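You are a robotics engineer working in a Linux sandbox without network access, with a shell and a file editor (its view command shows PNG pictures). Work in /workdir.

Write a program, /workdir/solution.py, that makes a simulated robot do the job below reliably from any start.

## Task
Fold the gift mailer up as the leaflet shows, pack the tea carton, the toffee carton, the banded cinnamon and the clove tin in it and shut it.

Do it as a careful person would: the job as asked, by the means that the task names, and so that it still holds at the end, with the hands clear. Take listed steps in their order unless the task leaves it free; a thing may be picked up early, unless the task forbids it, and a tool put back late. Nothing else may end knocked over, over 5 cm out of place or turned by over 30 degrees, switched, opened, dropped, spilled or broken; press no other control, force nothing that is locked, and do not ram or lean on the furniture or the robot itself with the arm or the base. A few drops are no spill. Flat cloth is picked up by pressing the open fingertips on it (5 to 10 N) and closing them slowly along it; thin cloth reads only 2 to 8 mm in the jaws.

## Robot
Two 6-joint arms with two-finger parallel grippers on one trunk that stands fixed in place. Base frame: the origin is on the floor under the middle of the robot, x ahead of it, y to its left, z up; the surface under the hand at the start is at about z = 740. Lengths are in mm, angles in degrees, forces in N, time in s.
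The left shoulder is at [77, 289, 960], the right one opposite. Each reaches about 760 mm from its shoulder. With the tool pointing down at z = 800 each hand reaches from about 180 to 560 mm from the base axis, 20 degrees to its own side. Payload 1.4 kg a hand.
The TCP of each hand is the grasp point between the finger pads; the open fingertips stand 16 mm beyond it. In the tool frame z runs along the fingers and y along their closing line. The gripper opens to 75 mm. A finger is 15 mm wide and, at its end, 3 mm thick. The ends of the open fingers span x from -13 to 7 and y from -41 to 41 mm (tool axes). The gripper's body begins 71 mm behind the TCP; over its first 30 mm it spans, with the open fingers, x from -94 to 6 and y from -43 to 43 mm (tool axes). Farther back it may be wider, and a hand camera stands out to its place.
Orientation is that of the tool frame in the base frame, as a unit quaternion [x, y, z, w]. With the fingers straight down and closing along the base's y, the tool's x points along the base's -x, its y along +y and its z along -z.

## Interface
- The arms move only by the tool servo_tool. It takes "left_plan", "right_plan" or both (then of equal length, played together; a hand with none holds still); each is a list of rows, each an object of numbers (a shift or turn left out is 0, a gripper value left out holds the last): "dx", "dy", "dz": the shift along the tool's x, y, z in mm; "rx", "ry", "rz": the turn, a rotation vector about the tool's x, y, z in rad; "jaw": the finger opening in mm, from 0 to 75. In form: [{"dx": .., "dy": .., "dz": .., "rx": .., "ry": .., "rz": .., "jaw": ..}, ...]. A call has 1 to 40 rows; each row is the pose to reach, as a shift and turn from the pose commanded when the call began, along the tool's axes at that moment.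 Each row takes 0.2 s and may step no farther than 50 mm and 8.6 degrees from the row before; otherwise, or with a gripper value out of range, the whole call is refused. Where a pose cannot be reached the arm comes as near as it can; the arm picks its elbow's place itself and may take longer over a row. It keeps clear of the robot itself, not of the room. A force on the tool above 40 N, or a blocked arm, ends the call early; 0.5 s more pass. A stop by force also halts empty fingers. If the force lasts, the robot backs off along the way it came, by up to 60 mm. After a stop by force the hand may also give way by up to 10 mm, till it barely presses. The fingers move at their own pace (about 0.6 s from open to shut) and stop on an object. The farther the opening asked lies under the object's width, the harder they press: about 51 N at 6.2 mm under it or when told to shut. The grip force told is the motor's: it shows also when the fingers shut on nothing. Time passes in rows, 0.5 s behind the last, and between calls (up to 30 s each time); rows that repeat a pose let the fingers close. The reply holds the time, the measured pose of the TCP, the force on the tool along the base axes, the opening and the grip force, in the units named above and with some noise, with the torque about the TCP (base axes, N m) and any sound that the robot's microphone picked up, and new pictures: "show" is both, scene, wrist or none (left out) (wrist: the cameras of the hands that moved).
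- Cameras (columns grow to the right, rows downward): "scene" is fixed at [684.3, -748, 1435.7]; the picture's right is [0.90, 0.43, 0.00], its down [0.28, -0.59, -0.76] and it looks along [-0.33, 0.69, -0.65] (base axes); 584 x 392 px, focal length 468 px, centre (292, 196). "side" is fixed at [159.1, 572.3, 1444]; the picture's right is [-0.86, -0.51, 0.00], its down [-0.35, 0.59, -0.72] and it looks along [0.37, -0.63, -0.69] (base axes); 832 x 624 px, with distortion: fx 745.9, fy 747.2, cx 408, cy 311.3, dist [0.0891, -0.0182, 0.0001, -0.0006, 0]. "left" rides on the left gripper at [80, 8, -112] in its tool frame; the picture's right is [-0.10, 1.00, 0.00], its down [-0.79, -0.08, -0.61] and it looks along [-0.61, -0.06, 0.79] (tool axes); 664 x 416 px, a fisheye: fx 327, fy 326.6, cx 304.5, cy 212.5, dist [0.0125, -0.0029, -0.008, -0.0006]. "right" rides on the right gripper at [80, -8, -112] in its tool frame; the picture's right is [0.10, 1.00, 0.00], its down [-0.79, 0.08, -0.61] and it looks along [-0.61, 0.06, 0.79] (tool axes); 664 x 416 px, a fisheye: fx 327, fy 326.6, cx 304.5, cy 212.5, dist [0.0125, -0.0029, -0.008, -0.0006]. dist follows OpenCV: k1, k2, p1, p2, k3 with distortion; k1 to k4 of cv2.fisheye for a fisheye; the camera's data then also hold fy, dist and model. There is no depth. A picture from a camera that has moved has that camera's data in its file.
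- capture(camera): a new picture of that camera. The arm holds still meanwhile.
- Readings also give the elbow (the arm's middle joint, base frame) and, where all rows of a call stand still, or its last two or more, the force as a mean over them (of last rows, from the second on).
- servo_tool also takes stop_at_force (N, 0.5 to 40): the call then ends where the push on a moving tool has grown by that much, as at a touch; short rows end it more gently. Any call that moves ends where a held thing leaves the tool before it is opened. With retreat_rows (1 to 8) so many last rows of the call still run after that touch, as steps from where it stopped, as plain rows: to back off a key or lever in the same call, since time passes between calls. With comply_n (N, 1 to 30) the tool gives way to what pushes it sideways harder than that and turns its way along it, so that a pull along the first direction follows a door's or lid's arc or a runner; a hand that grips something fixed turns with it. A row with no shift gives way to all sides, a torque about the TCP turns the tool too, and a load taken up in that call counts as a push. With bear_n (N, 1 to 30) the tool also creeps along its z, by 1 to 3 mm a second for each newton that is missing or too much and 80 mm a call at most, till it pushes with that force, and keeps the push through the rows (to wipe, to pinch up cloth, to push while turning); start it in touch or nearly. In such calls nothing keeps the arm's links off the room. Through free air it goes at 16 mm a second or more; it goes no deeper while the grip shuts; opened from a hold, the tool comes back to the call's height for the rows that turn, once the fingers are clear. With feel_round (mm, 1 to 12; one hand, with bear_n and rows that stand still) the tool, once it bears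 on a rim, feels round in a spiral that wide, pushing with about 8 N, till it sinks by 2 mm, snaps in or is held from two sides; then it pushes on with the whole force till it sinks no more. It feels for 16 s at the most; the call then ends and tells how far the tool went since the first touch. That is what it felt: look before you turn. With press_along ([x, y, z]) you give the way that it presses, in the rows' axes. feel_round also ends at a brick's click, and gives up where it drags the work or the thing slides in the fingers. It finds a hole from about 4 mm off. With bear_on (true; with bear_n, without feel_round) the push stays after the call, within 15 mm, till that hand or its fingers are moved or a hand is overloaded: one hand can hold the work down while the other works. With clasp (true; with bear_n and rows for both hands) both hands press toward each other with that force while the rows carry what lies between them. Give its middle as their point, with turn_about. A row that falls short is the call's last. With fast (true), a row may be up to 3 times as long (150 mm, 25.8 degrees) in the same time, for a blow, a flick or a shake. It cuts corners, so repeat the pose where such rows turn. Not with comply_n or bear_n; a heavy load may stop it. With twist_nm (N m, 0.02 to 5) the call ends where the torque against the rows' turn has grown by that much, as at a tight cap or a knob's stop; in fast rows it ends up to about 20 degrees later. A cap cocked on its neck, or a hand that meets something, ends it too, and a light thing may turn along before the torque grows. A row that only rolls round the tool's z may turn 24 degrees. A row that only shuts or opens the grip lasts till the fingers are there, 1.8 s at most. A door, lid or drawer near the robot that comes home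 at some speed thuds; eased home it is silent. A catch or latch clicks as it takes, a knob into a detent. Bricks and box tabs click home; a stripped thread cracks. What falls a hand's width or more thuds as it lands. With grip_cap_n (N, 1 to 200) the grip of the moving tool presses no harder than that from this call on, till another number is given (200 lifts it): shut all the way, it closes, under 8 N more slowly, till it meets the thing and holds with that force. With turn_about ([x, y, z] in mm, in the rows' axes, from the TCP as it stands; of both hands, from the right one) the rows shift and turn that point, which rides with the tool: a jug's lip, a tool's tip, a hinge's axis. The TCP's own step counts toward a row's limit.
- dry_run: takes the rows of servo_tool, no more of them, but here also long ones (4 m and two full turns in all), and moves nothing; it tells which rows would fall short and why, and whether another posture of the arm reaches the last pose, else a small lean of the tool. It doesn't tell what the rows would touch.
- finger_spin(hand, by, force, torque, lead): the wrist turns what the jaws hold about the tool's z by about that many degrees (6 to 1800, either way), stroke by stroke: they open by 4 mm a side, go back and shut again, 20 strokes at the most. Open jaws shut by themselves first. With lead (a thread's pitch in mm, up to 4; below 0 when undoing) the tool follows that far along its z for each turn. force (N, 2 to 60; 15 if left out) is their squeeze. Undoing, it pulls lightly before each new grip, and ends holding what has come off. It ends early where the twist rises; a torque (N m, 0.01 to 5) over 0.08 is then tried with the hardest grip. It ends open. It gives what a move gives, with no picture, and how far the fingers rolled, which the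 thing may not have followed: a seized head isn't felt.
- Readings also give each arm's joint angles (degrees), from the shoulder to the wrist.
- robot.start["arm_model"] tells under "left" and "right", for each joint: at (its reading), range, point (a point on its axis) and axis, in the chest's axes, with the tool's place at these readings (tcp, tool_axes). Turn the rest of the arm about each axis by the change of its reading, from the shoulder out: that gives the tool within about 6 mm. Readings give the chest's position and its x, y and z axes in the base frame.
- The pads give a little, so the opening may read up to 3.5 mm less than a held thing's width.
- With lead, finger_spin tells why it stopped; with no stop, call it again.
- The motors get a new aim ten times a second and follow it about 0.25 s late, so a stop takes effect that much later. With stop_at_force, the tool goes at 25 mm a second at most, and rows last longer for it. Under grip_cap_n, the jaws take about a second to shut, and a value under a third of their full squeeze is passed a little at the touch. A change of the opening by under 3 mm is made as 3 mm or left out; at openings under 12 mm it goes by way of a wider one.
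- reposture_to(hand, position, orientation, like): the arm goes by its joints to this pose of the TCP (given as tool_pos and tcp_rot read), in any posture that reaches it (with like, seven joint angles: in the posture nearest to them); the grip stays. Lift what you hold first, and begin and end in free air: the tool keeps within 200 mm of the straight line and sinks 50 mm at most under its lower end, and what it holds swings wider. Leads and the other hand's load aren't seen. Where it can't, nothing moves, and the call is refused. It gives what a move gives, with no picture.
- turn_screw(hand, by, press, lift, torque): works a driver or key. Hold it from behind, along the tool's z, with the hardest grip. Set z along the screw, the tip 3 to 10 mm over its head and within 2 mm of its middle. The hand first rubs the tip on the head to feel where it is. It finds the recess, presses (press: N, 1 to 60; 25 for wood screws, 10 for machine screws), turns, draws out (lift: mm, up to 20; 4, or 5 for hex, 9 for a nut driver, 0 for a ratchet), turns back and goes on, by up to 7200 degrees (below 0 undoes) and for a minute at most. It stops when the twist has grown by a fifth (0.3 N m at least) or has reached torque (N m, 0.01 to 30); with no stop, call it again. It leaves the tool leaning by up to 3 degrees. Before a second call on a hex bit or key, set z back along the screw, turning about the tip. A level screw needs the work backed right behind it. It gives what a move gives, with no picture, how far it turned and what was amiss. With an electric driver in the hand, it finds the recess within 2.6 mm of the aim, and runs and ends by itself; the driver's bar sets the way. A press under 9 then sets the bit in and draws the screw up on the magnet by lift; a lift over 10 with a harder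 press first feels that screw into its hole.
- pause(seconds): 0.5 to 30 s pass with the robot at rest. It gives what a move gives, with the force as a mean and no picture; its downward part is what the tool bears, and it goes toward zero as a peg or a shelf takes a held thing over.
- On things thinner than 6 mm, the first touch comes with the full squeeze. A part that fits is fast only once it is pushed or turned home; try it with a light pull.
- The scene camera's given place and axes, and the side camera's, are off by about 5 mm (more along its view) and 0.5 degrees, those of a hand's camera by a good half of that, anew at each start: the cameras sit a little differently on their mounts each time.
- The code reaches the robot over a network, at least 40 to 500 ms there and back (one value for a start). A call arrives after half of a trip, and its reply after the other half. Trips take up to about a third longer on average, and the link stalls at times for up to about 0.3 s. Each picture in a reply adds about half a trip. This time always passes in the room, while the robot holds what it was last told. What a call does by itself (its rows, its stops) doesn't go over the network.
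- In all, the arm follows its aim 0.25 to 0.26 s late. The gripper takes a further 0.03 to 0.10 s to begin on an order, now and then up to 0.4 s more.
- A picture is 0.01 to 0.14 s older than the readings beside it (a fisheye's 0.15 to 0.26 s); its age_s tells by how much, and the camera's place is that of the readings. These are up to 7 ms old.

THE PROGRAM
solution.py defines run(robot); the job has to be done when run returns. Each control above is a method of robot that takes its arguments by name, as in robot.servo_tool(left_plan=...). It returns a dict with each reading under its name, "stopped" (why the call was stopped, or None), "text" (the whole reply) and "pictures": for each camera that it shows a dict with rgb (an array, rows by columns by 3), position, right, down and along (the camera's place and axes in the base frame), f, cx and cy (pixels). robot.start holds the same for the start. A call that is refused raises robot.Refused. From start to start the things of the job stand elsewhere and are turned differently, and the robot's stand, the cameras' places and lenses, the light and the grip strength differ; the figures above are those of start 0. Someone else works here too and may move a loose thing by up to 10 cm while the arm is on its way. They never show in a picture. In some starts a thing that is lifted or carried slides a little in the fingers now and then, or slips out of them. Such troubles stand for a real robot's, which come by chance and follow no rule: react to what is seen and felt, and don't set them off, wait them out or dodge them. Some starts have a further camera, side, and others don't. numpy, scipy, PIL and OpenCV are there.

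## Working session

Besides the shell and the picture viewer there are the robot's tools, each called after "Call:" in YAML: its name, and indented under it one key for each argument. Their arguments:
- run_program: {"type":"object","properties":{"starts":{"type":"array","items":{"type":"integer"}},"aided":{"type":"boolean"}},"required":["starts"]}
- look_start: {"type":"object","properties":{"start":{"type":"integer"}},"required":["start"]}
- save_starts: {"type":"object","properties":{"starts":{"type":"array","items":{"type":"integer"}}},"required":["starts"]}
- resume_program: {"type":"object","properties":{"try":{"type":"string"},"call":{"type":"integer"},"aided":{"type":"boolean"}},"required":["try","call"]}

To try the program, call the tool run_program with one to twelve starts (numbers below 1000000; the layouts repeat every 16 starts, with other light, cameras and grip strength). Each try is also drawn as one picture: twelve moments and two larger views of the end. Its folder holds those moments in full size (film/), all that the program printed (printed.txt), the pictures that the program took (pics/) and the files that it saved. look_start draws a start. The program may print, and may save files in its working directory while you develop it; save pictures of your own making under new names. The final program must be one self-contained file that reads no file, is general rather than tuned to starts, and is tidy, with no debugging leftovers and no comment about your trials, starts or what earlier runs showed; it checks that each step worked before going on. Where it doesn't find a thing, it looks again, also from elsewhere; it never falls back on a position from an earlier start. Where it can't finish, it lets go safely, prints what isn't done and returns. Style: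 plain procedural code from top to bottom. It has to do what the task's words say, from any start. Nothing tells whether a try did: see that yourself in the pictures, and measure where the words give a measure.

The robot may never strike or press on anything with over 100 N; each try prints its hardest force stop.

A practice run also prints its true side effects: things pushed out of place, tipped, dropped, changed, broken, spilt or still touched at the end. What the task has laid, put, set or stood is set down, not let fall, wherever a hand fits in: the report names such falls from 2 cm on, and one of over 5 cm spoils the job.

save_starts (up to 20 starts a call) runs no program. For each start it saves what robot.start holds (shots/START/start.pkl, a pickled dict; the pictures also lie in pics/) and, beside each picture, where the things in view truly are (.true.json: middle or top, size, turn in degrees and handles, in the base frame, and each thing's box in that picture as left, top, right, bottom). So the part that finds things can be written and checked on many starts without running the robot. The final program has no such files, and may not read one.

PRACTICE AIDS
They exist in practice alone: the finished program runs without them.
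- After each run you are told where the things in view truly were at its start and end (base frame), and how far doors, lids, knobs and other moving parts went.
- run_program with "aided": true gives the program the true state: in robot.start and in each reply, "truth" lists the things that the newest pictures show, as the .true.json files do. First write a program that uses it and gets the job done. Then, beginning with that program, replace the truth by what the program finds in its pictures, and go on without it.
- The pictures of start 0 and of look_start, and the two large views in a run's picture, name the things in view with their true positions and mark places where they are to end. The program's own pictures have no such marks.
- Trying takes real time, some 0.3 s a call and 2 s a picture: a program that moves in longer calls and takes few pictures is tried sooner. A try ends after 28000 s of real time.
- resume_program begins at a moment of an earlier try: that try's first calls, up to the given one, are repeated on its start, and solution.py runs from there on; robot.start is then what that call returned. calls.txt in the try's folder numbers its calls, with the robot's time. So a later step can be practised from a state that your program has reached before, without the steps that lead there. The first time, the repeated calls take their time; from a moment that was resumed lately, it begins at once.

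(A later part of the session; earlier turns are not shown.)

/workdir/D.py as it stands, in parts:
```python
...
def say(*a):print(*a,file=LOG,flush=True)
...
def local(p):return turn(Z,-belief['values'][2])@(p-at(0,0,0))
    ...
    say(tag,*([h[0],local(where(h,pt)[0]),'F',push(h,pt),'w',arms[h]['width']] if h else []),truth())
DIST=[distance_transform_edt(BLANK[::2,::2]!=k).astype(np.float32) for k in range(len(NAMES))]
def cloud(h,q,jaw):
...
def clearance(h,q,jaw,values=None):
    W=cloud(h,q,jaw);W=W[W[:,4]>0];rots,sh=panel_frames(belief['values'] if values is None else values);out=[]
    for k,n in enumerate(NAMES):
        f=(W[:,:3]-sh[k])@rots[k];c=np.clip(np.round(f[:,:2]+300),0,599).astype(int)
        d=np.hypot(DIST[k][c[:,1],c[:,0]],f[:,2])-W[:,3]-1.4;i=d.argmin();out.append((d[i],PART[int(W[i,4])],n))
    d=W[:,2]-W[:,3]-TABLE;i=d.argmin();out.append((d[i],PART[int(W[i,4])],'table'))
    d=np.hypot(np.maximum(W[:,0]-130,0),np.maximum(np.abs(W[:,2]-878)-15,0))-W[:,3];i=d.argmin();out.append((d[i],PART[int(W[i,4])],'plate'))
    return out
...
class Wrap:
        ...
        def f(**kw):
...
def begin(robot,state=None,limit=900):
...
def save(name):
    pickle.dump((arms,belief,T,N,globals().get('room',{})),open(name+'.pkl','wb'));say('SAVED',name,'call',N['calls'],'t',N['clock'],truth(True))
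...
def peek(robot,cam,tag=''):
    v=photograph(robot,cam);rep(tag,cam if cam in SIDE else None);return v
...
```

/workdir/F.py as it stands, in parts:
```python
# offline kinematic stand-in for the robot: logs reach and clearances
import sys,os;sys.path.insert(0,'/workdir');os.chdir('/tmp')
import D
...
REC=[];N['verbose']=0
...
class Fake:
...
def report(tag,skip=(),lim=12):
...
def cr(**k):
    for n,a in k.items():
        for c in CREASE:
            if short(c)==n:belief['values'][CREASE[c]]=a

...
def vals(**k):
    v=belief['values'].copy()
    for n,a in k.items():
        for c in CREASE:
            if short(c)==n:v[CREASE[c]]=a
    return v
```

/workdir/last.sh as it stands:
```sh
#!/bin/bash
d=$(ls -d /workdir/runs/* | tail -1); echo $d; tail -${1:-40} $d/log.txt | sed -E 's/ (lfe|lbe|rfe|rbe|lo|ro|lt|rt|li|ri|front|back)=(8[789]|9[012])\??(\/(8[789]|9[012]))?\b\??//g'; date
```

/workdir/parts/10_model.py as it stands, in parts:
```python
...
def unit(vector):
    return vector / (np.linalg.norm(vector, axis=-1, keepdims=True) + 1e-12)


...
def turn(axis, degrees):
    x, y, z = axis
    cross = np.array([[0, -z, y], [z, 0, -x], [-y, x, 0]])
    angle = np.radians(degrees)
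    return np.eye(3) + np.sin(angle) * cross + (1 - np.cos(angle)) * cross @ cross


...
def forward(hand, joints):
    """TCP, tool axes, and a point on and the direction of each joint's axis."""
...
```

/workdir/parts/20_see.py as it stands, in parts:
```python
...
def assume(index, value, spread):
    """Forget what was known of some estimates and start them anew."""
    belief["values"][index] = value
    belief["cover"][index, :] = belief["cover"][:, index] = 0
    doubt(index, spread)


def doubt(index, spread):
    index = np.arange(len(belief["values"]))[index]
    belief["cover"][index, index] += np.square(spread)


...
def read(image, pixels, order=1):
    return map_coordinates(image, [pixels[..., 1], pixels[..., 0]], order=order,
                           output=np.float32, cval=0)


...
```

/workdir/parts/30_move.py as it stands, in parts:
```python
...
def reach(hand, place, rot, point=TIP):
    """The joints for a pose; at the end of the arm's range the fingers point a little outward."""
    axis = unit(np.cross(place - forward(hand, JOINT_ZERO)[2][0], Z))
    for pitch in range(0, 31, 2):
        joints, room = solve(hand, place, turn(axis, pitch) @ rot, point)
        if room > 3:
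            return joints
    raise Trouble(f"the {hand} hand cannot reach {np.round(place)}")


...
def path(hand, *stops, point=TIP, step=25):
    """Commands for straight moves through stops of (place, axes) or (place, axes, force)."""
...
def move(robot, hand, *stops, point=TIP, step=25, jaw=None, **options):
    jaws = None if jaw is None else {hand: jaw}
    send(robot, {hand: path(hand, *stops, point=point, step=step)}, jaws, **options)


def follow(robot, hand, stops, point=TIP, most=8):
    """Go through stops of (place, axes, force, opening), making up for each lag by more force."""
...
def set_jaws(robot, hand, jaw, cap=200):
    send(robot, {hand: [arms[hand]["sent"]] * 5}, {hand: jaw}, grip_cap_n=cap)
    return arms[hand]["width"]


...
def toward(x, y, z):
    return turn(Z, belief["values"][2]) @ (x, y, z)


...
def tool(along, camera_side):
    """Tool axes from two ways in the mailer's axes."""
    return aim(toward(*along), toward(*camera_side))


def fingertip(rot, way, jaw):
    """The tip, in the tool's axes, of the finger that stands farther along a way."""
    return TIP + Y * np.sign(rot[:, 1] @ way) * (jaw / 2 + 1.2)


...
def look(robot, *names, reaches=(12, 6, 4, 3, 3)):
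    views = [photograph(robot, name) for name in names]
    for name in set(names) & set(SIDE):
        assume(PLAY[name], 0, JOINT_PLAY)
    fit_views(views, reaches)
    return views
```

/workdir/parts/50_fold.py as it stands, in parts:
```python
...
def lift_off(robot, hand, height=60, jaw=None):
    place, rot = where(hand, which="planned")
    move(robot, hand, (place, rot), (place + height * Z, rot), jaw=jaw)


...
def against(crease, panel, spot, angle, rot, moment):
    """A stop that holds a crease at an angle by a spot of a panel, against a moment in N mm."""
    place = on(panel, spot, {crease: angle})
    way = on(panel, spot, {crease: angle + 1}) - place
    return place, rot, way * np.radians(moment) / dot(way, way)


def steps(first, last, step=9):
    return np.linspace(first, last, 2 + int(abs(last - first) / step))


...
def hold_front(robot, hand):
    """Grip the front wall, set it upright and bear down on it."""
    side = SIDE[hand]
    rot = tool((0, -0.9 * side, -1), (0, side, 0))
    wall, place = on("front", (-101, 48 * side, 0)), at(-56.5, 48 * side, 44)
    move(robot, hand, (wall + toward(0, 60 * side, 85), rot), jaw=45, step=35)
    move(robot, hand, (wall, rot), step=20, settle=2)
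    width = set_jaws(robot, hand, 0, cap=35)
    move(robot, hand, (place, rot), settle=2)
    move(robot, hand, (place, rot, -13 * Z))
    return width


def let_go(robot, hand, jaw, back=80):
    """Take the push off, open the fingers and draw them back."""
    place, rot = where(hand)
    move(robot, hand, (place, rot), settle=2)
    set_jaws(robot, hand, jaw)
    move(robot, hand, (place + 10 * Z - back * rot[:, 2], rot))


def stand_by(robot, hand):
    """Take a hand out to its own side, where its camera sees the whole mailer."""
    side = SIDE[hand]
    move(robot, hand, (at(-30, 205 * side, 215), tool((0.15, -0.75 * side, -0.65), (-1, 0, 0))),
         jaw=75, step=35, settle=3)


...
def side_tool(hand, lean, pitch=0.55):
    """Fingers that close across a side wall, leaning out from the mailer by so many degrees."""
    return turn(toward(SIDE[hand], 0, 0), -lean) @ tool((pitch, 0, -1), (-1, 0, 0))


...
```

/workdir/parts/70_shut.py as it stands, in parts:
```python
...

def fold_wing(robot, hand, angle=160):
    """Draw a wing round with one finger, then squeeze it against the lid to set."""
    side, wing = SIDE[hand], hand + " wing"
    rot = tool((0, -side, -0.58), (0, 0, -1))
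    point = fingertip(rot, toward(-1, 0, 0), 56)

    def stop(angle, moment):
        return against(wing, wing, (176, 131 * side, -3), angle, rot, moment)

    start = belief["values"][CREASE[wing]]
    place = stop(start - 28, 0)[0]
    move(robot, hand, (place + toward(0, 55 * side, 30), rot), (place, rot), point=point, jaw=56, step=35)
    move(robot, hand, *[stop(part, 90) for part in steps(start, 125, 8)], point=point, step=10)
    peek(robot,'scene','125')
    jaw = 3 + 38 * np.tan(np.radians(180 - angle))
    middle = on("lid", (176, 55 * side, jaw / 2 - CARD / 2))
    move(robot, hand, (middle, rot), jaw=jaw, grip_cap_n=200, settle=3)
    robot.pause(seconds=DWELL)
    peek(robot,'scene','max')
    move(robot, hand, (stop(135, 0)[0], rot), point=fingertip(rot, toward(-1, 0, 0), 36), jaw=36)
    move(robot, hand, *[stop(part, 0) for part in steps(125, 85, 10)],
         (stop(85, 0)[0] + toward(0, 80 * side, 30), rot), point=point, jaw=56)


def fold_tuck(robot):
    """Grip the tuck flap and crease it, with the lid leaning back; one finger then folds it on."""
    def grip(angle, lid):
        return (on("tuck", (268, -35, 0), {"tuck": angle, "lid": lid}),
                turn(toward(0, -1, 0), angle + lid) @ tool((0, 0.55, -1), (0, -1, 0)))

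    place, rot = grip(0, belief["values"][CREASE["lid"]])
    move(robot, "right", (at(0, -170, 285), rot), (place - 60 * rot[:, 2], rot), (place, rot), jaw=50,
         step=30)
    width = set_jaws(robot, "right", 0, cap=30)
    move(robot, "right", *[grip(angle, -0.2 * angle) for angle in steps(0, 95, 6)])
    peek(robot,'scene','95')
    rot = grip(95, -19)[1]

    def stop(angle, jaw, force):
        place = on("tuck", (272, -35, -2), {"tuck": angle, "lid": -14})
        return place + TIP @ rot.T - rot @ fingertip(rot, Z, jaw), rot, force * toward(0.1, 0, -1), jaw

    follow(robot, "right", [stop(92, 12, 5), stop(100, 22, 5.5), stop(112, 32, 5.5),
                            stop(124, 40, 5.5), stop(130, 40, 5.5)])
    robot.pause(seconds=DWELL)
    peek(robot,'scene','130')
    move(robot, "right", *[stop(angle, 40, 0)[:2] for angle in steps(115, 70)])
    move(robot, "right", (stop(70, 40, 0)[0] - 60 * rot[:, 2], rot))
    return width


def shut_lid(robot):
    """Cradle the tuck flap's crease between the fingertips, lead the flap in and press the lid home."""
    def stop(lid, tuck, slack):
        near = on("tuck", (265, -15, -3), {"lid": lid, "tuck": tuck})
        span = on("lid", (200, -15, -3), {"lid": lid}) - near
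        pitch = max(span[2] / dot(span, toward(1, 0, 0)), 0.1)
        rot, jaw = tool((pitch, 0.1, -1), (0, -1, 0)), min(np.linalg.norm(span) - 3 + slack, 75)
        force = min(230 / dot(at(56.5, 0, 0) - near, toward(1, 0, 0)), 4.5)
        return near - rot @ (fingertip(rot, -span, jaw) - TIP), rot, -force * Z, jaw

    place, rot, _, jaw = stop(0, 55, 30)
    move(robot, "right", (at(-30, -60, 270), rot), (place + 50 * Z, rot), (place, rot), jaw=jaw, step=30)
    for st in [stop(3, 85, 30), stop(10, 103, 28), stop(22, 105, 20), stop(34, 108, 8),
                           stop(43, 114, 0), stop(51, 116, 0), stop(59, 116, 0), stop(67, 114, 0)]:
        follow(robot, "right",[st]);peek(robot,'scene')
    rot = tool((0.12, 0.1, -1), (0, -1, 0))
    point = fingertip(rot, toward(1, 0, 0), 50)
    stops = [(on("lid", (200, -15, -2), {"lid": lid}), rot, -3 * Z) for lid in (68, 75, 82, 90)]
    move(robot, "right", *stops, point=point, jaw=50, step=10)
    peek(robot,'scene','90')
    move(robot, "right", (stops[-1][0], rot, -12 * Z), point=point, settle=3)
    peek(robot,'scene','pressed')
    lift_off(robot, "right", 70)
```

```bash
cd /workdir
python - <<'E'
s=open('parts/70_shut.py').read()
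a=s.index("def fold_tuck");b=s.index("def shut_lid")
s=s[:a]+'''def fold_tuck(robot, angle=152):
    """Pinch the lid with one hand, and sweep the tuck flap round with the other."""
    rot, place = tool((0, -1, -0.5), (0, 0, -1)), on("lid", (158, 70, 0))
    move(robot, "left", (at(0, 215, 160), rot), (place - 90 * rot[:, 2], rot), (place, rot), jaw=50,
         step=30, settle=2)
    width = set_jaws(robot, "left", 0, cap=40)
    move(robot, "left", (place, rot, -4 * Z))
    rot = tool((0.05, 1, -0.62), (0, 0, -1))

    def stop(angle, moment):
        return against("tuck", "tuck", (272, -55, -6), angle, rot, moment)

    place = stop(-22, 0)[0]
    move(robot, "right", (place + toward(-10, -75, 15), rot), (place, rot), jaw=0, step=35)
    for part in (45,90,125,angle):
        move(robot, "right", *[stop(part, 220) for part in steps(part-45 if part<100 else part-30, part, 8)], step=10)
        peek(robot,'scene',part)
    robot.pause(seconds=DWELL)
    peek(robot,'scene','max')
    move(robot, "right", *[stop(part, 0) for part in steps(angle - 12, 72, 12)],
         (stop(72, 0)[0] + toward(-10, -80, 25), rot))
    return width


'''+s[b:]
s=s.replace("rot = tool((0, -side, -0.58), (0, 0, -1))","rot = tool((0, -side, -0.45), (0, 0, -1))").replace("(176, 131 * side, -3)","(164, 130 * side, -3)").replace("(176, 55 * side,","(164, 56 * side,")
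open('parts/70_shut.py','w').write(s)
E
cat > /tmp/t7.py <<'E'
import sys;sys.path.insert(0,'/workdir')
from F import *
D.follow=lambda robot,hand,stops,point=TIP:[D.move(robot,hand,s[:3],point=point,jaw=s[3],step=12) for s in stops]
box=dict(front=90,back=89,lfe=90,rfe=90,lbe=90,rbe=90,li=90,lt=90,lo=90,ri=90,rt=90,ro=90)
for x,yaw in ((375,-5),(400,6)):
  r=Fake(x,0,yaw,**box)
  stand_by(r,'left');stand_by(r,'right');REC.clear()
  fold_tuck(r);report('tuck',lim=15);print([round(c[0]) for c in clearance('left',arms['left']['read'],3,vals(tuck=155))][4]);cr(tuck=88);stand_by(r,'right');let_go(r,'left',45);stand_by(r,'left');report('wd',lim=15)
  for h in SIDE:
    hold_front(r,OTHER[h]);report('hold',skip=('front',));fold_wing(r,h);report('wing',skip=(h[0]+'w',),lim=15);cr(**{h[0]+'w':95});stand_by(r,h);report('wd',lim=15)
    let_go(r,OTHER[h],45);stand_by(r,OTHER[h]);report('wd')
  shut_lid(r);report('shut',skip=('tuck','lid','lw','rw'),lim=15)
E
python /tmp/t7.py
```

```text
Traceback (most recent call last):
  File "/tmp/t7.py", line 8, in <module>
    fold_tuck(r);report('tuck',lim=15);print([round(c[0]) for c in clearance('left',arms['left']['read'],3,vals(tuck=155))][4]);cr(tuck=88);stand_by(r,'right');let_go(r,'left',45);stand_by(r,'left');report('wd',lim=15)
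    ~~~~~~~~~^^^
  File "/workdir/parts/70_shut.py", line 32, in fold_tuck
    move(robot, "left", (at(0, 215, 160), rot), (place - 90 * rot[:, 2], rot), (place, rot), jaw=50,
    ~~~~^^^^^^^^^^^^^^^^^^^^^^^^^^^^^^^^^^^^^^^^^^^^^^^^^^^^^^^^^^^^^^^^^^^^^^^^^^^^^^^^^^^^^^^^^^^^
  File "/workdir/D.py", line 117, in move
    _move(robot,hand,*a,**k)
    ~~~~~^^^^^^^^^^^^^^^^^^^
  File "/workdir/parts/30_move.py", line 162, in move
    send(robot, {hand: path(hand, *stops, point=point, step=step)}, jaws, **options)
                       ~~~~^^^^^^^^^^^^^^^^^^^^^^^^^^^^^^^^^^^^^^
  File "/workdir/parts/30_move.py", line 89, in path
    joints = reach(hand, place + (goal - place) * part,
  File "/workdir/parts/30_move.py", line 65, in reach
    raise Trouble(f"the {hand} hand cannot reach {np.round(place)}")
D.Trouble: the left hand cannot reach [394. 214. 900.]
```

```bash
cd /workdir; python - <<'E'
s=open('parts/30_move.py').read()
s=s.replace('''    axis = unit(np.cross(place - forward(hand, JOINT_ZERO)[2][0], Z))
''','''    axis = unit(np.cross(rot[:, 2], (place - forward(hand, JOINT_ZERO)[2][0]) * (1, 1, 0)))
''')
open('parts/30_move.py','w').write(s)
E
python /tmp/t7.py
```

```text
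tuck l n=31 room 3(J6) apart 278 | lid finger -1@29 | tuck finger 4@24 | lw finger -1@29
tuck r n=60 room 32(J5) apart 126 | lid finger 12@46 | tuck finger -1@23 | rw finger 10@46
-1
wd l n=29 room 23(J6) apart 280 | lid finger -1@1 | tuck finger 7@0 | lw finger -1@0
wd r n=18 room 33(J5) apart 234
hold r n=36 room 38(J3) apart 227 | tuck body -3@23
wing l n=50 room 9(J6) apart 118 | lid finger -1@38 | tuck finger 1@38
wd l n=18 room 16(J6) apart 208
wd r n=33 room 37(J4) apart 228 | front finger -1@0 | tuck body -3@5
hold l n=36 room 25(J4) apart 227 | tuck body -3@23
wing r n=50 room 22(J5) apart 118 | lid finger -1@38 | tuck finger 1@38
wd r n=18 room 23(J5) apart 208
wd l n=33 room 24(J4) apart 228 | front finger -1@0 | tuck body -3@5
shut r n=69 room 3(J4) apart 81
tuck l n=31 room 18(J6) apart 279 | lid finger -1@29 | tuck finger 4@24 | lw finger -1@29
tuck r n=60 room 17(J4) apart 126 | lid finger 12@46 | tuck finger -1@23 | rw finger 10@46
-1
wd l n=29 room 25(J5) apart 280 | lid finger -1@1 | tuck finger 6@1 | lw finger -1@0
wd r n=18 room 22(J4) apart 234
hold r n=36 room 23(J4) apart 227 | tuck body -3@23
wing l n=50 room 22(J5) apart 118 | lid finger -1@38 | tuck finger 1@38
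wd l n=18 room 23(J5) apart 208
wd r n=33 room 22(J4) apart 228 | front finger -1@0 | tuck body -3@5
hold l n=36 room 39(J5) apart 226 | tuck body -3@23
wing r n=50 room 4(J4) apart 118 | lid finger -1@38 | tuck finger 1@38
wd r n=18 room 14(J4) apart 208
wd l n=33 room 39(J4) apart 228 | front finger -1@0 | tuck body -3@5
shut r n=69 room 3(J4) apart 87
```

```bash
cd /workdir; cat > /tmp/t8.py <<'E'
import sys;sys.path.insert(0,'/workdir')
from F import *
box=dict(front=90,back=89,lfe=90,rfe=90,lbe=90,rbe=90,li=90,lt=90,lo=90,ri=90,rt=90,ro=90,tuck=88)
r=Fake(390,0,0,**box)
stand_by(r,'left');stand_by(r,'right');REC.clear()
hold_front(r,'right')
print([(round(x[3][4][0]),x[3][4][1]) for x in REC])
W=cloud('right',arms['right']['read'],3);L=np.array([local(p) for p in W[:,:3]]);print(np.c_[L,W[:,3:]][np.argsort(np.linalg.norm(L-(0,-70,175),axis=1))[:5]])
E
python /tmp/t8.py
```

```text
[(129, 'finger'), (122, 'finger'), (115, 'finger'), (109, 'finger'), (102, 'finger'), (95, 'finger'), (88, 'finger'), (81, 'finger'), (73, 'finger'), (67, 'finger'), (59, 'finger'), (53, 'finger'), (48, 'finger'), (42, 'finger'), (39, 'finger'), (35, 'finger'), (33, 'finger'), (30, 'finger'), (23, 'finger'), (17, 'finger'), (12, 'finger'), (12, 'finger'), (1, 'body'), (-3, 'body'), (-3, 'body'), (-3, 'body'), (-3, 'body'), (-3, 'body'), (-3, 'body'), (-3, 'body'), (-3, 'body'), (-3, 'body'), (-3, 'body'), (-3, 'body'), (-3, 'body'), (-3, 'body')]
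[[-13.5 -76.1 176.1   0.    2. ]
 [-13.5 -66.8 184.5   0.    2. ]
 [ -9.5 -86.1 173.8   4.    2. ]
 [-13.5 -85.4 167.8   0.    2. ]
 [-13.5 -57.5 192.8   0.    2. ]]
```

```bash
cd /workdir; python - <<'E'
s=open('parts/70_shut.py').read()
s=s.replace('on("lid", (158, 70, 0))','on("lid", (151, 76, 0))').replace("tool((0, -1, -0.5), (0, 0, -1)), on","tool((0, -1, -0.45), (0, 0, -1)), on")
s=s.replace('''def fold_wing(''','''def hold_tray(robot, hand):
    """Grip a finished side wall near the front and bear down on it."""
    rot, place = side_tool(hand, 0, 0.9), at(-30, 99.8 * SIDE[hand], 52)
    move(robot, hand, (place + toward(-35, 0, 60), rot), jaw=45, step=35)
    move(robot, hand, (place, rot), step=20, settle=2)
    width = set_jaws(robot, hand, 0, cap=30)
    move(robot, hand, (place, rot, -10 * Z))
    return width


def fold_wing(''')
open('parts/70_shut.py','w').write(s)
E
sed -i "s/hold_front(r,OTHER\[h\]);report('hold',skip=('front',))/hold_tray(r,OTHER[h]);report('hold')/" /tmp/t7.py; python /tmp/t7.py
```

```text
tuck l n=31 room 4(J6) apart 290 | lid finger -1@29 | tuck finger 14@24 | lw finger -1@29
tuck r n=60 room 32(J5) apart 134 | lid finger 12@46 | tuck finger -1@23 | rw finger 10@46
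5
wd l n=29 room 19(J6) apart 291 | lid finger -1@0 | lw finger -1@0
wd r n=18 room 33(J5) apart 244
hold r n=26 room 33(J3) apart 200 | front finger 3@24 | tuck arm -9@23 | rfe finger 1@24 | ro finger -0@25 | rt finger 1@25 | ri finger -0@24 | plate cam -12@11
wing l n=50 room 9(J6) apart 140 | lid finger -1@38 | tuck finger 1@38
wd l n=18 room 16(J6) apart 199
wd r n=26 room 33(J3) apart 200 | front finger 3@3 | tuck arm -10@2 | rfe finger 1@0 | ro finger -1@4 | rt finger -0@4 | ri finger 0@0 | plate cam -16@12
hold l n=26 room 32(J3) apart 211 | front finger 3@22 | tuck arm -9@25 | lfe finger 1@24 | lo finger -0@25 | lt finger 1@23 | li finger -0@24 | plate cam 10@11
wing r n=50 room 22(J5) apart 140 | lid finger -1@38 | tuck finger 1@38
wd r n=18 room 23(J5) apart 211
wd l n=26 room 24(J4) apart 211 | front finger 3@5 | tuck arm -10@3 | lfe finger 1@0 | lo finger -1@4 | lt finger 0@4 | li finger -0@0 | plate cam -4@13
shut r n=69 room 3(J4) apart 81
tuck l n=31 room 15(J6) apart 290 | lid finger -1@29 | tuck finger 14@24 | lw finger -1@29
tuck r n=60 room 17(J4) apart 134 | lid finger 12@46 | tuck finger -1@23 | rw finger 10@46
5
wd l n=29 room 23(J5) apart 291 | lid finger -1@0 | lw finger -1@1
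wd r n=18 room 22(J4) apart 244
hold r n=26 room 30(J4) apart 216 | front finger 3@23 | tuck arm -9@15 | rfe finger 1@22 | ro finger -0@25 | rt finger 1@21 | ri finger -0@22 | plate cam 32@11
wing l n=50 room 22(J5) apart 140 | lid finger -1@38 | tuck finger 1@38
wd l n=18 room 23(J5) apart 215
wd r n=26 room 22(J4) apart 215 | front finger 3@5 | tuck arm -10@2 | rfe finger 1@0 | ro finger -1@4 | rt finger 0@4 | ri finger 0@0 | plate cam 19@13
hold l n=26 room 37(J3) apart 201 | front finger 3@25 | tuck arm -9@21 | lfe finger 1@21 | lo finger -0@24 | lt finger 1@23 | li finger -0@21 | plate cam 12@11
wing r n=50 room 4(J4) apart 140 | lid finger -1@38 | tuck finger 1@38
wd r n=18 room 14(J4) apart 200
wd l n=26 room 36(J3) apart 201 | front finger 3@5 | tuck arm -10@2 | lfe finger 1@0 | lo finger -1@4 | lt finger -0@4 | li finger 0@0 | plate cam -0@13
shut r n=69 room 3(J4) apart 88
```

```bash
cd /workdir; python - <<'E'
s=open('D.py').read()
s=s.replace("DIST=[distance_transform_edt(BLANK[::2,::2]!=k)","DIST=[distance_transform_edt(np.pad(BLANK[::2,::2]!=k,100,constant_values=True))").replace("np.round(f[:,:2]+300),0,599)","np.round(f[:,:2]+400),0,799)")
open('D.py','w').write(s)
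s=open('parts/70_shut.py').read()
a=s.index("def hold_tray");b=s.index("def fold_wing")
s=s[:a]+s[b:]
open('parts/70_shut.py','w').write(s)
s=open('parts/50_fold.py').read()
s=s.replace("rot = tool((0, -0.9 * side, -1), (0, side, 0))","rot = tool((0, -side, -1), (0, side, 0))")
open('parts/50_fold.py','w').write(s)
E
sed -i "s/hold_tray(r,OTHER\[h\]);report('hold')/hold_front(r,OTHER[h]);report('hold',skip=('front',))/" /tmp/t7.py; python /tmp/t7.py | grep -a hold
cat > solution.py <<'E'
import sys; sys.path.insert(0,'/workdir')
from D import *
def run(robot):
    robot=begin(robot,'059_start4/box',limit=900);N['verbose']=1
    try:
        for h in SIDE:stand_by(robot,h)
        fold_tuck(robot);stand_by(robot,'right');let_go(robot,'left',45);stand_by(robot,'left')
        assume(CREASE['tuck'],75,20);doubt(PLACE,(6,6,3));doubt(CREASE['back'],3);doubt(CREASE['lid'],5);look(robot,'left','right')
        save('tuck');N['verbose']=0
        for h in ('left','right'):
            o=OTHER[h]
            hold_front(robot,o);doubt(PLACE,(4,4,2));look(robot,h);fold_wing(robot,h);stand_by(robot,h)
            let_go(robot,o,45);stand_by(robot,o)
            assume(CREASE[h+' wing'],70,30);doubt(PLACE,(4,4,2));doubt(CREASE['back'],3);doubt(CREASE['lid'],3);look(robot,h,o)
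        save('wings');N['verbose']=1
        shut_lid(robot);robot.pause(seconds=3);peek(robot,'left','end')
    except Trouble as e:say('TROUBLE',e)
E
```

```text
hold r n=36 room 36(J3) apart 233 | rt finger 12@30 | ri finger 11@33
hold l n=36 room 26(J4) apart 233 | lt finger 12@35 | li finger 11@32
hold r n=36 room 23(J4) apart 233 | rt finger 12@30 | ri finger 11@33
hold l n=36 room 39(J5) apart 232 | lt finger 12@34 | li finger 11@32
```

Call:
resume_program:
  try: "059_start4"
  call: 204
  aided: true

```text
start 4: the program ran to its end; ended at 691 s after 90 calls; force stops 0; side effects: none; picture: runs/064_start4/film.png
truly, at the start (base frame, mm): gift mailer middle [456.0, -7.0, 741.0], turned -88.0 degrees; tea carton middle [565.0, 373.0, 750.0], turned 68.0 degrees; gift mailer inside top [460.0, -7.0, 743.0], turned -88.0 degrees; toffee carton middle [311.0, 275.0, 749.0], turned 109.0 degrees; banded cinnamon middle [339.0, -291.0, 749.0], turned 128.0 degrees; clove tin middle [448.0, -308.0, 749.0], turned 89.0 degrees; gift mailer left front ear middle [364.0, 114.0, 741.0], turned to -0.0 degrees (shut 90.0, open 0.0); gift mailer left inner wall middle [447.0, 197.0, 741.0], turned to 0.0 degrees (shut 90.0, open 0.0); gift mailer left wall top middle [449.0, 163.0, 741.0], turned to 0.0 degrees (shut 90.0, open 0.0); gift mailer right front ear middle [375.0, -135.0, 741.0], turned to -0.0 degrees (shut 90.0, open 0.0); gift mailer left outer wall middle [450.0, 128.0, 741.0], turned to -0.0 degrees (shut 90.0, open 0.0); gift mailer front wall middle [368.0, -11.0, 741.0], turned to 0.0 degrees (shut 90.0, open 0.0); gift mailer right outer wall middle [462.0, -142.0, 741.0], turned to -0.0 degrees (shut 90.0, open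 0.0); gift mailer right wall top middle [463.0, -176.0, 741.0], turned to 0.0 degrees (shut 90.0, open 0.0); gift mailer right inner wall middle [465.0, -211.0, 741.0], turned to 0.0 degrees (shut 90.0, open 0.0); gift mailer left back ear middle [537.0, 122.0, 741.0], turned to 0.0 degrees (shut 90.0, open 0.0)
truly, at the end (base frame, mm): gift mailer middle [370.0, -17.0, 741.0], turned -90.0 degrees; tea carton middle [565.0, 373.0, 750.0], turned 68.0 degrees; gift mailer inside top [374.0, -17.0, 743.0], turned -90.0 degrees; toffee carton middle [308.0, 271.0, 749.0], turned 111.0 degrees; banded cinnamon middle [336.0, -285.0, 749.0], turned 131.0 degrees; clove tin middle [448.0, -308.0, 749.0], turned 89.0 degrees; gift mailer tuck flap middle [326.0, -18.0, 897.0], turned to -28.7 degrees (shut 90.0, open 0.0); gift mailer lid middle [381.0, -17.0, 838.0], turned to 51.5 degrees (shut 90.0, open 0.0); gift mailer right lid wing middle [367.0, -108.0, 820.0], turned to 93.3 degrees (shut 90.0, open 0.0); gift mailer front wall middle [313.0, -18.0, 773.0], turned to 89.7 degrees (shut 90.0, open 0.0); gift mailer right wall top middle [370.0, -118.0, 805.0], turned to 87.9 degrees (shut 90.0, open 0.0); gift mailer left lid wing middle [367.0, 73.0, 820.0], turned to 93.6 degrees (shut 90.0, open 0.0); gift mailer right front ear middle [339.0, -118.0, 772.0], turned to 89.5 degrees (shut 90.0, open 0.0); gift mailer right inner wall middle [370.0, -114.0, 774.0], turned to 91.5 degrees (shut 90.0, open 0.0); gift mailer right outer wall middle [370.0, -121.0, 773.0], turned to 89.6 degrees (shut 90.0, open 0.0); gift mailer left wall top middle [369.0, 83.0, 805.0], turned to 88.7 degrees (shut 90.0, open 0.0)
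truly, parts that move: gift mailer left front ear turns from 90 (shut) to 0 (open) degrees: -0 at the start, -0 to -0 on the way, -0 at the end; gift mailer left inner wall turns from 90 (shut) to 0 (open) degrees: 0 at the start, 0 to 90.5 on the way, 90.5 at the end; gift mailer left wall top turns from 90 (shut) to 0 (open) degrees: 0 at the start, 0 to 89.4 on the way, 88.7 at the end; gift mailer right front ear turns from 90 (shut) to 0 (open) degrees: -0 at the start, -0 to 89.5 on the way, 89.5 at the end; gift mailer left outer wall turns from 90 (shut) to 0 (open) degrees: -0 at the start, -0 to 89.6 on the way, 89.6 at the end; gift mailer front wall turns from 90 (shut) to 0 (open) degrees: 0 at the start, 0 to 91.2 on the way, 89.7 at the end; gift mailer right outer wall turns from 90 (shut) to 0 (open) degrees: -0 at the start, -0 to 89.6 on the way, 89.6 at the end; gift mailer right wall top turns from 90 (shut) to 0 (open) degrees: 0 at the start, 0 to 88.6 on the way, 87.9 at the end
```

```bash
cd /workdir; ./last.sh 70
```

```text
/workdir/runs/064_start4
   mv [-30. 205. 215.] l [-29.8 206.6 215.9] F [ 0.6 -1.8 -0.5] w 74.8 [392 -8 5]
   mv [ -30. -205.  215.] r [ -32.3 -205.9  210. ] F [-0.2 -0.4  0.9] w 75.0 [392 -8 5]
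   mv [57.4 76.  95.9] l [55.  75.8 95.2] F [ 0.5 -0.1  0.5] w 49.8 [392 -12 4]
   mv [57.4 76.  95.9] l [54.  77.4 91.6] F [ 0.2  0.2 -2.7] w 2.5 [388 -14 5]
   mv [ 78.7 -55.  211.6] r [ 77.3 -52.9 207.6] F [-0.5 -1.5  0.7] w 0.0 [387 -14 5]
   mv [ 31.4 -55.  208.7] r [ 24.7 -53.9 205.8] F [-3.5 -1.  -2.3] w 0.0 [376 -10 -2] lid=2 tuck=13 lw=7
45 [376 -10 -2] lid=2 tuck=13 lw=7
   mv [ 14.8 -55.  180.3] r [ 20.6 -62.8 170.1] F [-2.2  0.2 -2.3] w 0.0 [371 -7 -6] lid=2 tuck=8 lw=10
90 [371 -7 -6] lid=2 tuck=8 lw=10
   mv [ 19.  -55.  154.9] r [ 31.4 -65.3 140.7] F [-0.7 -0.3 -0.6] w 0.0 [371 -7 -6] lid=2 tuck=7 lw=10
125 [371 -7 -6] lid=2 tuck=7 lw=10
   mv [ 32.1 -55.  139.7] r [ 57.5 -65.9 134.1] F [-0.2  0.3 -1.1] w 0.0 [377 -11 -2] tuck=3 lw=7
152 [377 -11 -2] tuck=3 lw=7
max [377 -12 -2] tuck=3 lw=7
   mv [   8.7 -135.   218.2] r [   7.5 -134.8  214.8] F [-0.3 -0.9  1.5] w 0.0 [377 -17 1] lw=3
   mv [ -30. -205.  215.] r [ -33.1 -204.7  211.8] F [ 0.3 -0.2  0.1] w 75.0 [378 -18 2] lw=2
   mv [50.3 73.  91.3] l [49.1 71.1 92. ] F [-0.   0.9  0.1] w 2.7 [379 -18 2]
   mv [ 52.  145.6 134.9] l [ 52.5 148.2 133.9] F [ 0.5 -1.3  0.4] w 45.2 [379 -18 2]
   mv [-30. 205. 215.] l [-30.3 205.6 215.7] F [ 0.2 -0.5 -0. ] w 75.0 [379 -18 2]
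  fit ['28le', '29ri'] 591 0.49 [379 -18 2][380.5 -17.5   1.8] tuck=1/62
SAVED tuck call 228 t 553.4 [379 -18 2][380.5 -17.5   1.8] tuck=1/62
  fit ['30le'] 292 0.85 [374 -18 1][376.9 -20.    1.2] tuck=1?/63
125 [373 -18 1] lw=126
max [373 -18 1] lw=157
  fit ['31le', '32ri'] 639 0.57 [373 -18 1][375.  -18.6   0.9] tuck=1/62 lw=94/96
  fit ['33ri'] 304 0.69 [373 -18 1][373.7 -18.2   0.5] tuck=1?/62 lw=94/96
125 [373 -19 1] lw=94? rw=126
max [373 -18 1] lw=94? rw=156
  fit ['34ri', '35le'] 669 0.59 [373 -18 1][373.8 -19.1   1.2] lid=-1?/-2 tuck=1/55 lw=94/96 rw=93/95
SAVED wings call 270 t 662.0 [373 -18 1][373.8 -19.1   1.2] lid=-1?/-2 tuck=1/55 lw=94/96 rw=93/95
   mv [ 68.2 -15.  201.1] r [ 66.8 -16.7 197.4] F [-0.6  0.   3.4] w 75.0 [373 -18 1] lw=94 rw=93
   mv [ 54.3 -15.  182.4] r [ 47.9 -16.2 164. ] F [-0.1  0.2  0.6] w 75.0 [373 -18 1] lw=94 rw=93
 [373 -18 1] lw=94 rw=93
   mv [ 40.2 -15.  165.4] r [ 34.8 -16.7 151.4] F [ 0.2  0.1 -0.8] w 70.0 [373 -18 1] lw=94 rw=93
 [373 -18 1] lw=94 rw=93
   mv [ 17.4 -15.  150.8] r [ 19.4 -15.  149.3] F [-0.3 -0.  -2.5] w 62.2 [373 -18 1] lid=5 lw=94 rw=93
 [373 -18 1] lid=5 lw=94 rw=93
   mv [ -3.7 -15.  132.2] r [ 14.1 -14.1 145.9] F [-1.5  0.6 -6.3] w 48.2 [372 -18 1] lid=11 lw=94 rw=93
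 [372 -18 1] lid=11 lw=94 rw=93
   mv [-15.7 -15.  119.4] r [  1.8 -13.  136.9] F [-0.7  0.8 -7.1] w 37.5 [372 -18 1] lid=24 tuck=-2 lw=94 rw=93
 [372 -18 1] lid=24 tuck=-2 lw=94 rw=93
   mv [-22.  -15.  108.6] r [ -8.9 -13.4 127. ] F [ 0.2  0.9 -7.5] w 37.5 [372 -18 1] lid=33 tuck=-2 lw=94 rw=93
 [372 -18 1] lid=33 tuck=-2 lw=94 rw=93
   mv [-27.4 -15.   97.2] r [-17.4 -13.9 116.8] F [ 2.3  1.1 -8.3] w 37.5 [372 -18 1] lid=41 tuck=-3 lw=94 rw=93
 [372 -18 1] lid=41 tuck=-3 lw=94 rw=93
   mv [-31.8 -15.   85.3] r [-27.4 -13.2  89.8] F [ 0.3  0.  -4.8] w 37.4 [378 -17 1] lid=63 lw=94 rw=93
 [378 -17 1] lid=63 lw=94 rw=93
   mv [-23.8 -15.   66.6] r [-18.5 -14.6  72.1] F [-0.1  0.6 -7.1] w 48.4 [378 -17 1] lid=85 tuck=-53 lw=94 rw=93
90 [378 -17 1] lid=85 tuck=-53 lw=94 rw=93
   mv [-23.8 -15.   66.6] r [-20.3 -14.2  66.1] F [ -0.9   0.3 -13.2] w 48.6 [378 -17 1] lid=89 tuck=-57 lw=94 rw=93
pressed [378 -17 1] lid=89 tuck=-57 lw=94 rw=93
   mv [-49.8 -15.  133.5] r [-50.8 -16.6 132.1] F [-0.1  0.4  0.2] w 51.2 [370 -17 0] lid=52 tuck=-29 lw=94 rw=93
end l [-27.3 207.8 213.5] F [ 0.4 -1.3 -0.1] w 75.0 [370 -17 0] lid=52 tuck=-29 lw=94 rw=93
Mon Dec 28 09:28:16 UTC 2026
```

```bash
cd /workdir
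python - <<'E'
s=open('parts/70_shut.py').read()
a=s.index("def fold_tuck")
s=s[:a]+'''def crease_tuck(robot):
    """Grip the tuck flap and turn it as far as the wrist goes."""
    def grip(angle):
        return (on("tuck", (266, -40, 0), {"tuck": angle}),
                turn(toward(0, -1, 0), angle) @ tool((0, 0.55, -1), (0, -1, 0)))

    place, rot = grip(0)
    move(robot, "right", (at(0, -170, 285), rot), (place - 60 * rot[:, 2], rot), (place, rot), jaw=50,
         step=30)
    width = set_jaws(robot, "right", 0, cap=30)
    move(robot, "right", *[grip(angle) for angle in steps(0, 78, 6)])
    robot.pause(seconds=DWELL / 2)
    move(robot, "right", *[grip(angle) for angle in steps(78, 45, 6)])
    let_go(robot, "right", 30, 60)
    return width


def astride(lid, tuck, lever, jaw, pitch):
    """A pose astride the tuck flap's crease, with the nearer fingertip on the flap."""
    rot = tool((pitch, 0.3, -1), (0, -1, 0))
    near = on("tuck", (229.5 + lever, -15, -2), {"lid": lid, "tuck": tuck})
    return near - rot @ (fingertip(rot, toward(-1, 0, 0), jaw) - TIP), rot


def fold_tuck(robot):
    """Press the tuck flap down with one finger, then squeeze it against the lid to set."""
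    start = belief["values"][CREASE["tuck"]]
    place, rot = astride(0, start, 47, 75, 0.15)
    move(robot, "right", (place + toward(-15, -30, 45), rot), (place + 8 * Z, rot), jaw=75, step=25)
    for tuck,jaw,f in((65,75,2.5),(85,75,4.5),(105,68,5),(125,55,4.5)):
        follow(robot, "right", [(*astride(7, tuck, 47, jaw, 0.15), f*toward(0.35,0,-1), jaw)]);peek(robot,'scene')
    move(robot, "right", (*astride(7, 150, 45, 25, 0.15), -3*Z), jaw=25, grip_cap_n=200, settle=3)
    robot.pause(seconds=DWELL)
    peek(robot,'scene','max')


def shut_lid(robot):
    """Carry the tuck flap's crease down between the fingertips and press the lid home."""
    for lid,tuck,lever,jaw,pitch,f in((12,114,45,48,.15,2),(25,114,40,43,.2,3),(38,114,34,38,.25,3),(50,114,30,36,.3,2.5),(58,114,28,36,.35,2.5),(66,114,26,36,.35,2.5)):
        follow(robot, "right",[(*astride(lid,tuck,lever,jaw,pitch),-f*Z,jaw)],most=2);peek(robot,'scene')
    rot = tool((0.12, 0.3, -1), (0, -1, 0))
    point = fingertip(rot, toward(1, 0, 0), 50)
    stops = [(on("lid", (200, -15, -2), {"lid": lid}), rot, -3 * Z) for lid in (68, 75, 82, 90)]
    move(robot, "right", *stops, point=point, jaw=50, step=10)
    peek(robot,'scene','90')
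    move(robot, "right", (stops[-1][0], rot, -12 * Z), point=point, settle=3)
    peek(robot,'scene','pressed')
    lift_off(robot, "right", 70)
'''
s=s.replace("rot = tool((0, -side, -0.45), (0, 0, -1))","rot = tool((0, -side, -0.58), (0, 0, -1))").replace("(164, 130 * side, -3)","(176, 131 * side, -3)").replace("(164, 56 * side,","(176, 55 * side,")
open('parts/70_shut.py','w').write(s)
E
cat > /tmp/t7.py <<'E'
import sys;sys.path.insert(0,'/workdir')
from F import *
D.follow=lambda robot,hand,stops,point=TIP,most=0:[D.move(robot,hand,s[:3],point=point,jaw=s[3],step=12) for s in stops]
box=dict(front=90,back=89,lfe=90,rfe=90,lbe=90,rbe=90,li=90,lt=90,lo=90,ri=90,rt=90,ro=90,lw=94,rw=94)
for x,yaw in ((375,-5),(400,6)):
  r=Fake(x,0,yaw,**box)
  stand_by(r,'left');stand_by(r,'right');hold_front(r,'left');REC.clear()
  crease_tuck(r);report('crease',skip=('tuck',),lim=15);cr(tuck=44);stand_by(r,'right');let_go(r,'left',45);stand_by(r,'left');report('wd',lim=15)
  fold_tuck(r);report('tuck',skip=('tuck','lid'),lim=15)
  shut_lid(r);report('shut',skip=('tuck','lid','lw','rw'),lim=15)
E
python /tmp/t7.py
cat > solution.py <<'E'
import sys; sys.path.insert(0,'/workdir')
from D import *
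def run(robot):
    robot=begin(robot,'061_start4/r',limit=900);N['verbose']=1
    try:
        crease_tuck(robot);stand_by(robot,'right');let_go(robot,'left',45);stand_by(robot,'left')
        assume(CREASE['tuck'],40,20);doubt(PLACE,(4,4,2));doubt(CREASE['back'],3);doubt(CREASE['lid'],5);look(robot,'left','right')
        save('tuck')
        fold_tuck(robot);save('max')
        shut_lid(robot);robot.pause(seconds=3);peek(robot,'left','end')
    except Trouble as e:say('TROUBLE',e)
E
```

```text
crease r n=81 room 10(J4) apart 45
wd l n=33 room 24(J4) apart 234 | front finger -1@0 | tuck motor 14@4 | lw finger 14@6 | lt finger 11@0 | li finger 11@4
wd r n=24 room 37(J4) apart 122
tuck r n=33 room 14(J4) apart 130
shut r n=30 room 40(J4) apart 119
crease r n=81 room 3(J4) apart 45
wd l n=33 room 39(J4) apart 234 | front finger -1@0 | lw finger 15@11 | lt finger 11@0 | li finger 11@6
wd r n=24 room 22(J4) apart 122
tuck r n=33 room 4(J4) apart 130
shut r n=30 room 35(J4) apart 128
```

Call:
resume_program:
  try: "061_start4"
  call: 244
  aided: true

```text
start 4: the program ran to its end; ended at 692 s after 49 calls; force stops 0; side effects: gift lid is still touched; gift flap is still touched; picture: runs/065_start4/film.png
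truly, at the start (base frame, mm): gift mailer middle [456.0, -7.0, 741.0], turned -88.0 degrees; tea carton middle [565.0, 373.0, 750.0], turned 68.0 degrees; gift mailer inside top [460.0, -7.0, 743.0], turned -88.0 degrees; toffee carton middle [311.0, 275.0, 749.0], turned 109.0 degrees; banded cinnamon middle [339.0, -291.0, 749.0], turned 128.0 degrees; clove tin middle [448.0, -308.0, 749.0], turned 89.0 degrees; gift mailer left front ear middle [364.0, 114.0, 741.0], turned to -0.0 degrees (shut 90.0, open 0.0); gift mailer left inner wall middle [447.0, 197.0, 741.0], turned to 0.0 degrees (shut 90.0, open 0.0); gift mailer left wall top middle [449.0, 163.0, 741.0], turned to 0.0 degrees (shut 90.0, open 0.0); gift mailer right front ear middle [375.0, -135.0, 741.0], turned to -0.0 degrees (shut 90.0, open 0.0); gift mailer left outer wall middle [450.0, 128.0, 741.0], turned to -0.0 degrees (shut 90.0, open 0.0); gift mailer front wall middle [368.0, -11.0, 741.0], turned to 0.0 degrees (shut 90.0, open 0.0); gift mailer right outer wall middle [462.0, -142.0, 741.0], turned to -0.0 degrees (shut 90.0, open 0.0); gift mailer right wall top middle [463.0, -176.0, 741.0], turned to 0.0 degrees (shut 90.0, open 0.0); gift mailer right inner wall middle [465.0, -211.0, 741.0], turned to 0.0 degrees (shut 90.0, open 0.0); gift mailer left back ear middle [537.0, 122.0, 741.0], turned to 0.0 degrees (shut 90.0, open 0.0)
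truly, at the end (base frame, mm): gift mailer middle [308.0, -20.0, 783.0], turned -87.0 degrees; tea carton middle [565.0, 373.0, 750.0], turned 68.0 degrees; gift mailer inside top [312.0, -20.0, 784.0], turned -87.0 degrees; toffee carton middle [308.0, 271.0, 749.0], turned 111.0 degrees; banded cinnamon middle [336.0, -285.0, 749.0], turned 131.0 degrees; clove tin middle [448.0, -308.0, 749.0], turned 89.0 degrees; gift mailer lid middle [365.0, -17.0, 896.0], turned to 8.1 degrees (shut 90.0, open 0.0); gift mailer tuck flap middle [337.0, -19.0, 938.0], turned to 112.9 degrees (shut 90.0, open 0.0); gift mailer right lid wing middle [348.0, -109.0, 894.0], turned to 93.9 degrees (shut 90.0, open 0.0); gift mailer back wall middle [366.0, -17.0, 810.0], turned to 90.5 degrees (shut 90.0, open 0.0); gift mailer right wall top middle [319.0, -120.0, 846.0], turned to 88.1 degrees (shut 90.0, open 0.0); gift mailer right inner wall middle [316.0, -116.0, 815.0], turned to 91.2 degrees (shut 90.0, open 0.0); gift mailer left lid wing middle [337.0, 72.0, 895.0], turned to 93.3 degrees (shut 90.0, open 0.0); gift mailer front wall middle [254.0, -24.0, 819.0], turned to 89.6 degrees (shut 90.0, open 0.0); gift mailer right outer wall middle [317.0, -124.0, 814.0], turned to 89.6 degrees (shut 90.0, open 0.0); gift mailer right front ear middle [285.0, -122.0, 816.0], turned to 89.5 degrees (shut 90.0, open 0.0)
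truly, parts that move: gift mailer left front ear turns from 90 (shut) to 0 (open) degrees: -0 at the start, -0 to -0 on the way, -0 at the end; gift mailer left inner wall turns from 90 (shut) to 0 (open) degrees: 0 at the start, 0 to 90.3 on the way, 90.3 at the end; gift mailer left wall top turns from 90 (shut) to 0 (open) degrees: 0 at the start, 0 to 89.1 on the way, 89 at the end; gift mailer right front ear turns from 90 (shut) to 0 (open) degrees: -0 at the start, -0 to 89.5 on the way, 89.5 at the end; gift mailer left outer wall turns from 90 (shut) to 0 (open) degrees: -0 at the start, -0 to 89.6 on the way, 89.6 at the end; gift mailer front wall turns from 90 (shut) to 0 (open) degrees: 0 at the start, 0 to 89.6 on the way, 89.6 at the end; gift mailer right outer wall turns from 90 (shut) to 0 (open) degrees: -0 at the start, -0 to 89.6 on the way, 89.6 at the end; gift mailer right wall top turns from 90 (shut) to 0 (open) degrees: 0 at the start, 0 to 88.3 on the way, 88.1 at the end
```

```bash
cd /workdir; ./last.sh 70
```

```text
/workdir/runs/065_start4
   mv [ 54.7 -40.  210.9] r [ 53.7 -40.2 216.9] F [ 0.9  0.9 -3.5] w 50.0 [391 -11 3] lw=93 rw=94
   mv [ 19.5 -40.  181.4] r [ 19.  -40.6 182.7] F [ 1.7  0.8 -0.9] w 2.2 [392 -11 3] lid=2 tuck=77 lw=93 rw=94
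   mv [ 29.  -40.  199.7] r [ 32.7 -40.6 201.4] F [-1.6 -0.3  0.6] w 2.2 [392 -11 3] tuck=46 lw=93 rw=94
   mv [ 32.7 -40.6 201.4] r [ 33.1 -40.3 200.6] F [-0.4 -0.2  0.3] w 2.2 [392 -11 3] tuck=47 lw=93 rw=94
   mv [ -5.1 -69.3 248.1] r [ -5.6 -69.2 249.2] F [ 1.3  0.7 -1. ] w 30.2 [392 -11 3] tuck=43 lw=93 rw=94
   mv [ -30. -205.  215.] r [ -32.2 -206.2  210.7] F [ 0.1 -0.2  0.8] w 75.0 [392 -11 3] tuck=43? lw=93 rw=94?
   mv [-57.2  46.   42. ] l [-56.3  43.1  44.2] F [ 0.2  0.3 -0.9] w 2.7 [392 -11 3] tuck=43? lw=93 rw=94?
   mv [-58.3  98.9 112.1] l [-58.3 102.1 111.3] F [-0.1 -1.1  0.5] w 44.7 [392 -11 3] tuck=43 lw=93 rw=94
   mv [-30. 205. 215.] l [-29.9 206.8 213.7] F [ 0.5 -1.3 -0.1] w 74.8 [392 -11 3] tuck=43 lw=93 rw=94
  fit ['34le', '35ri'] 750 0.58 [392 -11 3][392.5 -10.9   2.8] tuck=43/44 lw=93/96 rw=94/94
SAVED tuck call 259 t 645.2 [392 -11 3][392.5 -10.9   2.8] tuck=43/44 lw=93/96 rw=94/94
   mv [ 68.6 -15.  223.9] r [ 67.4 -15.  220.6] F [ 0.3 -0.1  0.3] w 75.0 [392 -11 3] tuck=43 lw=93 rw=94
   mv [ 42.1 -15.  197.2] r [ 45.5 -14.2 196.4] F [ 0.4 -0.4 -1.8] w 75.0 [392 -11 3] lid=8 tuck=62 lw=93 rw=94
 [392 -11 3] lid=8 tuck=62 lw=93 rw=94
   mv [ 38.7 -15.  181.2] r [ 40.2 -14.8 179.3] F [ 1.1 -0.5 -2.9] w 75.0 [392 -11 3] lid=9 tuck=85 lw=93 rw=94
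 [392 -11 3] lid=9 tuck=85 lw=93 rw=94
   mv [ 37.6 -15.  164.5] r [ 38.  -14.6 163.4] F [ 1.6 -0.3 -4.2] w 68.0 [392 -11 3] lid=10 tuck=107 lw=93 rw=94
 [392 -11 3] lid=10 tuck=107 lw=93 rw=94
   mv [ 38.9 -15.  149.1] r [ 38.6 -15.8 145.3] F [ 1.8  0.  -4.9] w 55.2 [392 -11 3] lid=7 tuck=132 lw=93 rw=94
 [392 -11 3] lid=7 tuck=132 lw=93 rw=94
   mv [ 40.6 -15.  135.8] r [ 38.2 -14.9 137.7] F [ 0.9  0.2 -4.9] w 25.3 [396 -11 4] lid=8 tuck=148 lw=93 rw=94
max [396 -11 4] lid=8 tuck=149 lw=93 rw=94
SAVED max call 271 t 668.5 [396 -11 4][392.5 -10.9   2.8] lid=8/1 tuck=149/44 lw=93/96 rw=94/94
   mv [ 24.7 -15.  152.4] r [ 16.3 -21.9 140. ] F [ 0.1 -0.2  2.1] w 47.6 [376 -17 4 t1] tuck=128 lw=93 rw=94
 [376 -17 4 t1] tuck=128 lw=93 rw=94
   mv [  8.  -15.  141.5] r [  0.1 -19.2 130.3] F [ 0.1 -0.  -0.1] w 46.9 [360 -15 4] lid=3 tuck=129 lw=93 rw=94
 [360 -15 4] lid=3 tuck=129 lw=93 rw=94
   (lost)
   mv [ -6.2 -15.  129. ] r [-13.7 -18.6 120.4] F [ 0.3 -0.1 -0.8] w 37.5 [345 -15 4] lid=7 tuck=143 lw=93 rw=94
 [345 -15 4] lid=7 tuck=143 lw=93 rw=94
   (lost)
   mv [-16.8 -15.  114.7] r [-19.2 -18.  113.2] F [ 0.1  0.3 -2.2] w 34.9 [342 -15 4 t2] lid=9 tuck=146 lw=93 rw=94
 [342 -15 4 t2] lid=9 tuck=146 lw=93 rw=94
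   mv [-22.1 -15.  104.1] r [-21.8 -17.8 105.3] F [ 0.8  0.6 -3.8] w 34.7 [340 -15 4] lid=14 tuck=146 lw=93 rw=94
 [340 -15 4] lid=14 tuck=146 lw=93 rw=94
   mv [-25.7 -15.   92.1] r [-20.8 -15.4  95.8] F [ 0.4  0.5 -4.6] w 34.7 [339 -15 3] lid=15 tuck=144 lw=93 rw=94
 [339 -15 3] lid=15 tuck=144 lw=93 rw=94
   mv [-22.3 -15.   68.4] r [  6.2 -15.1 101.6] F [  2.4   3.8 -16.1] w 50.5 [331 -15 3 t2] lid=6 tuck=120 lw=93 rw=94
90 [331 -15 3 t2] lid=6 tuck=120 lw=93 rw=94
   mv [-22.3 -15.   68.4] r [  5.2 -16.6  94.6] F [  1.2   3.3 -21.5] w 50.5 [334 -15 3 t16] lid=27 tuck=113 lw=93 rw=94
pressed [334 -15 3 t16] lid=27 tuck=113 lw=93 rw=94
   (lost)
   mv [-48.3 -15.  135.3] r [-47.4 -18.9 133.5] F [-0.6  0.4  1.4] w 50.3 [308 -21 3 t5] lid=8 tuck=113 lw=93 rw=94
end l [-27.4 209.6 216. ] F [ 0.3 -1.9 -1.6] w 74.8 [308 -20 3 t5] lid=8 tuck=113 lw=93 rw=94
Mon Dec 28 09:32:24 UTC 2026
```

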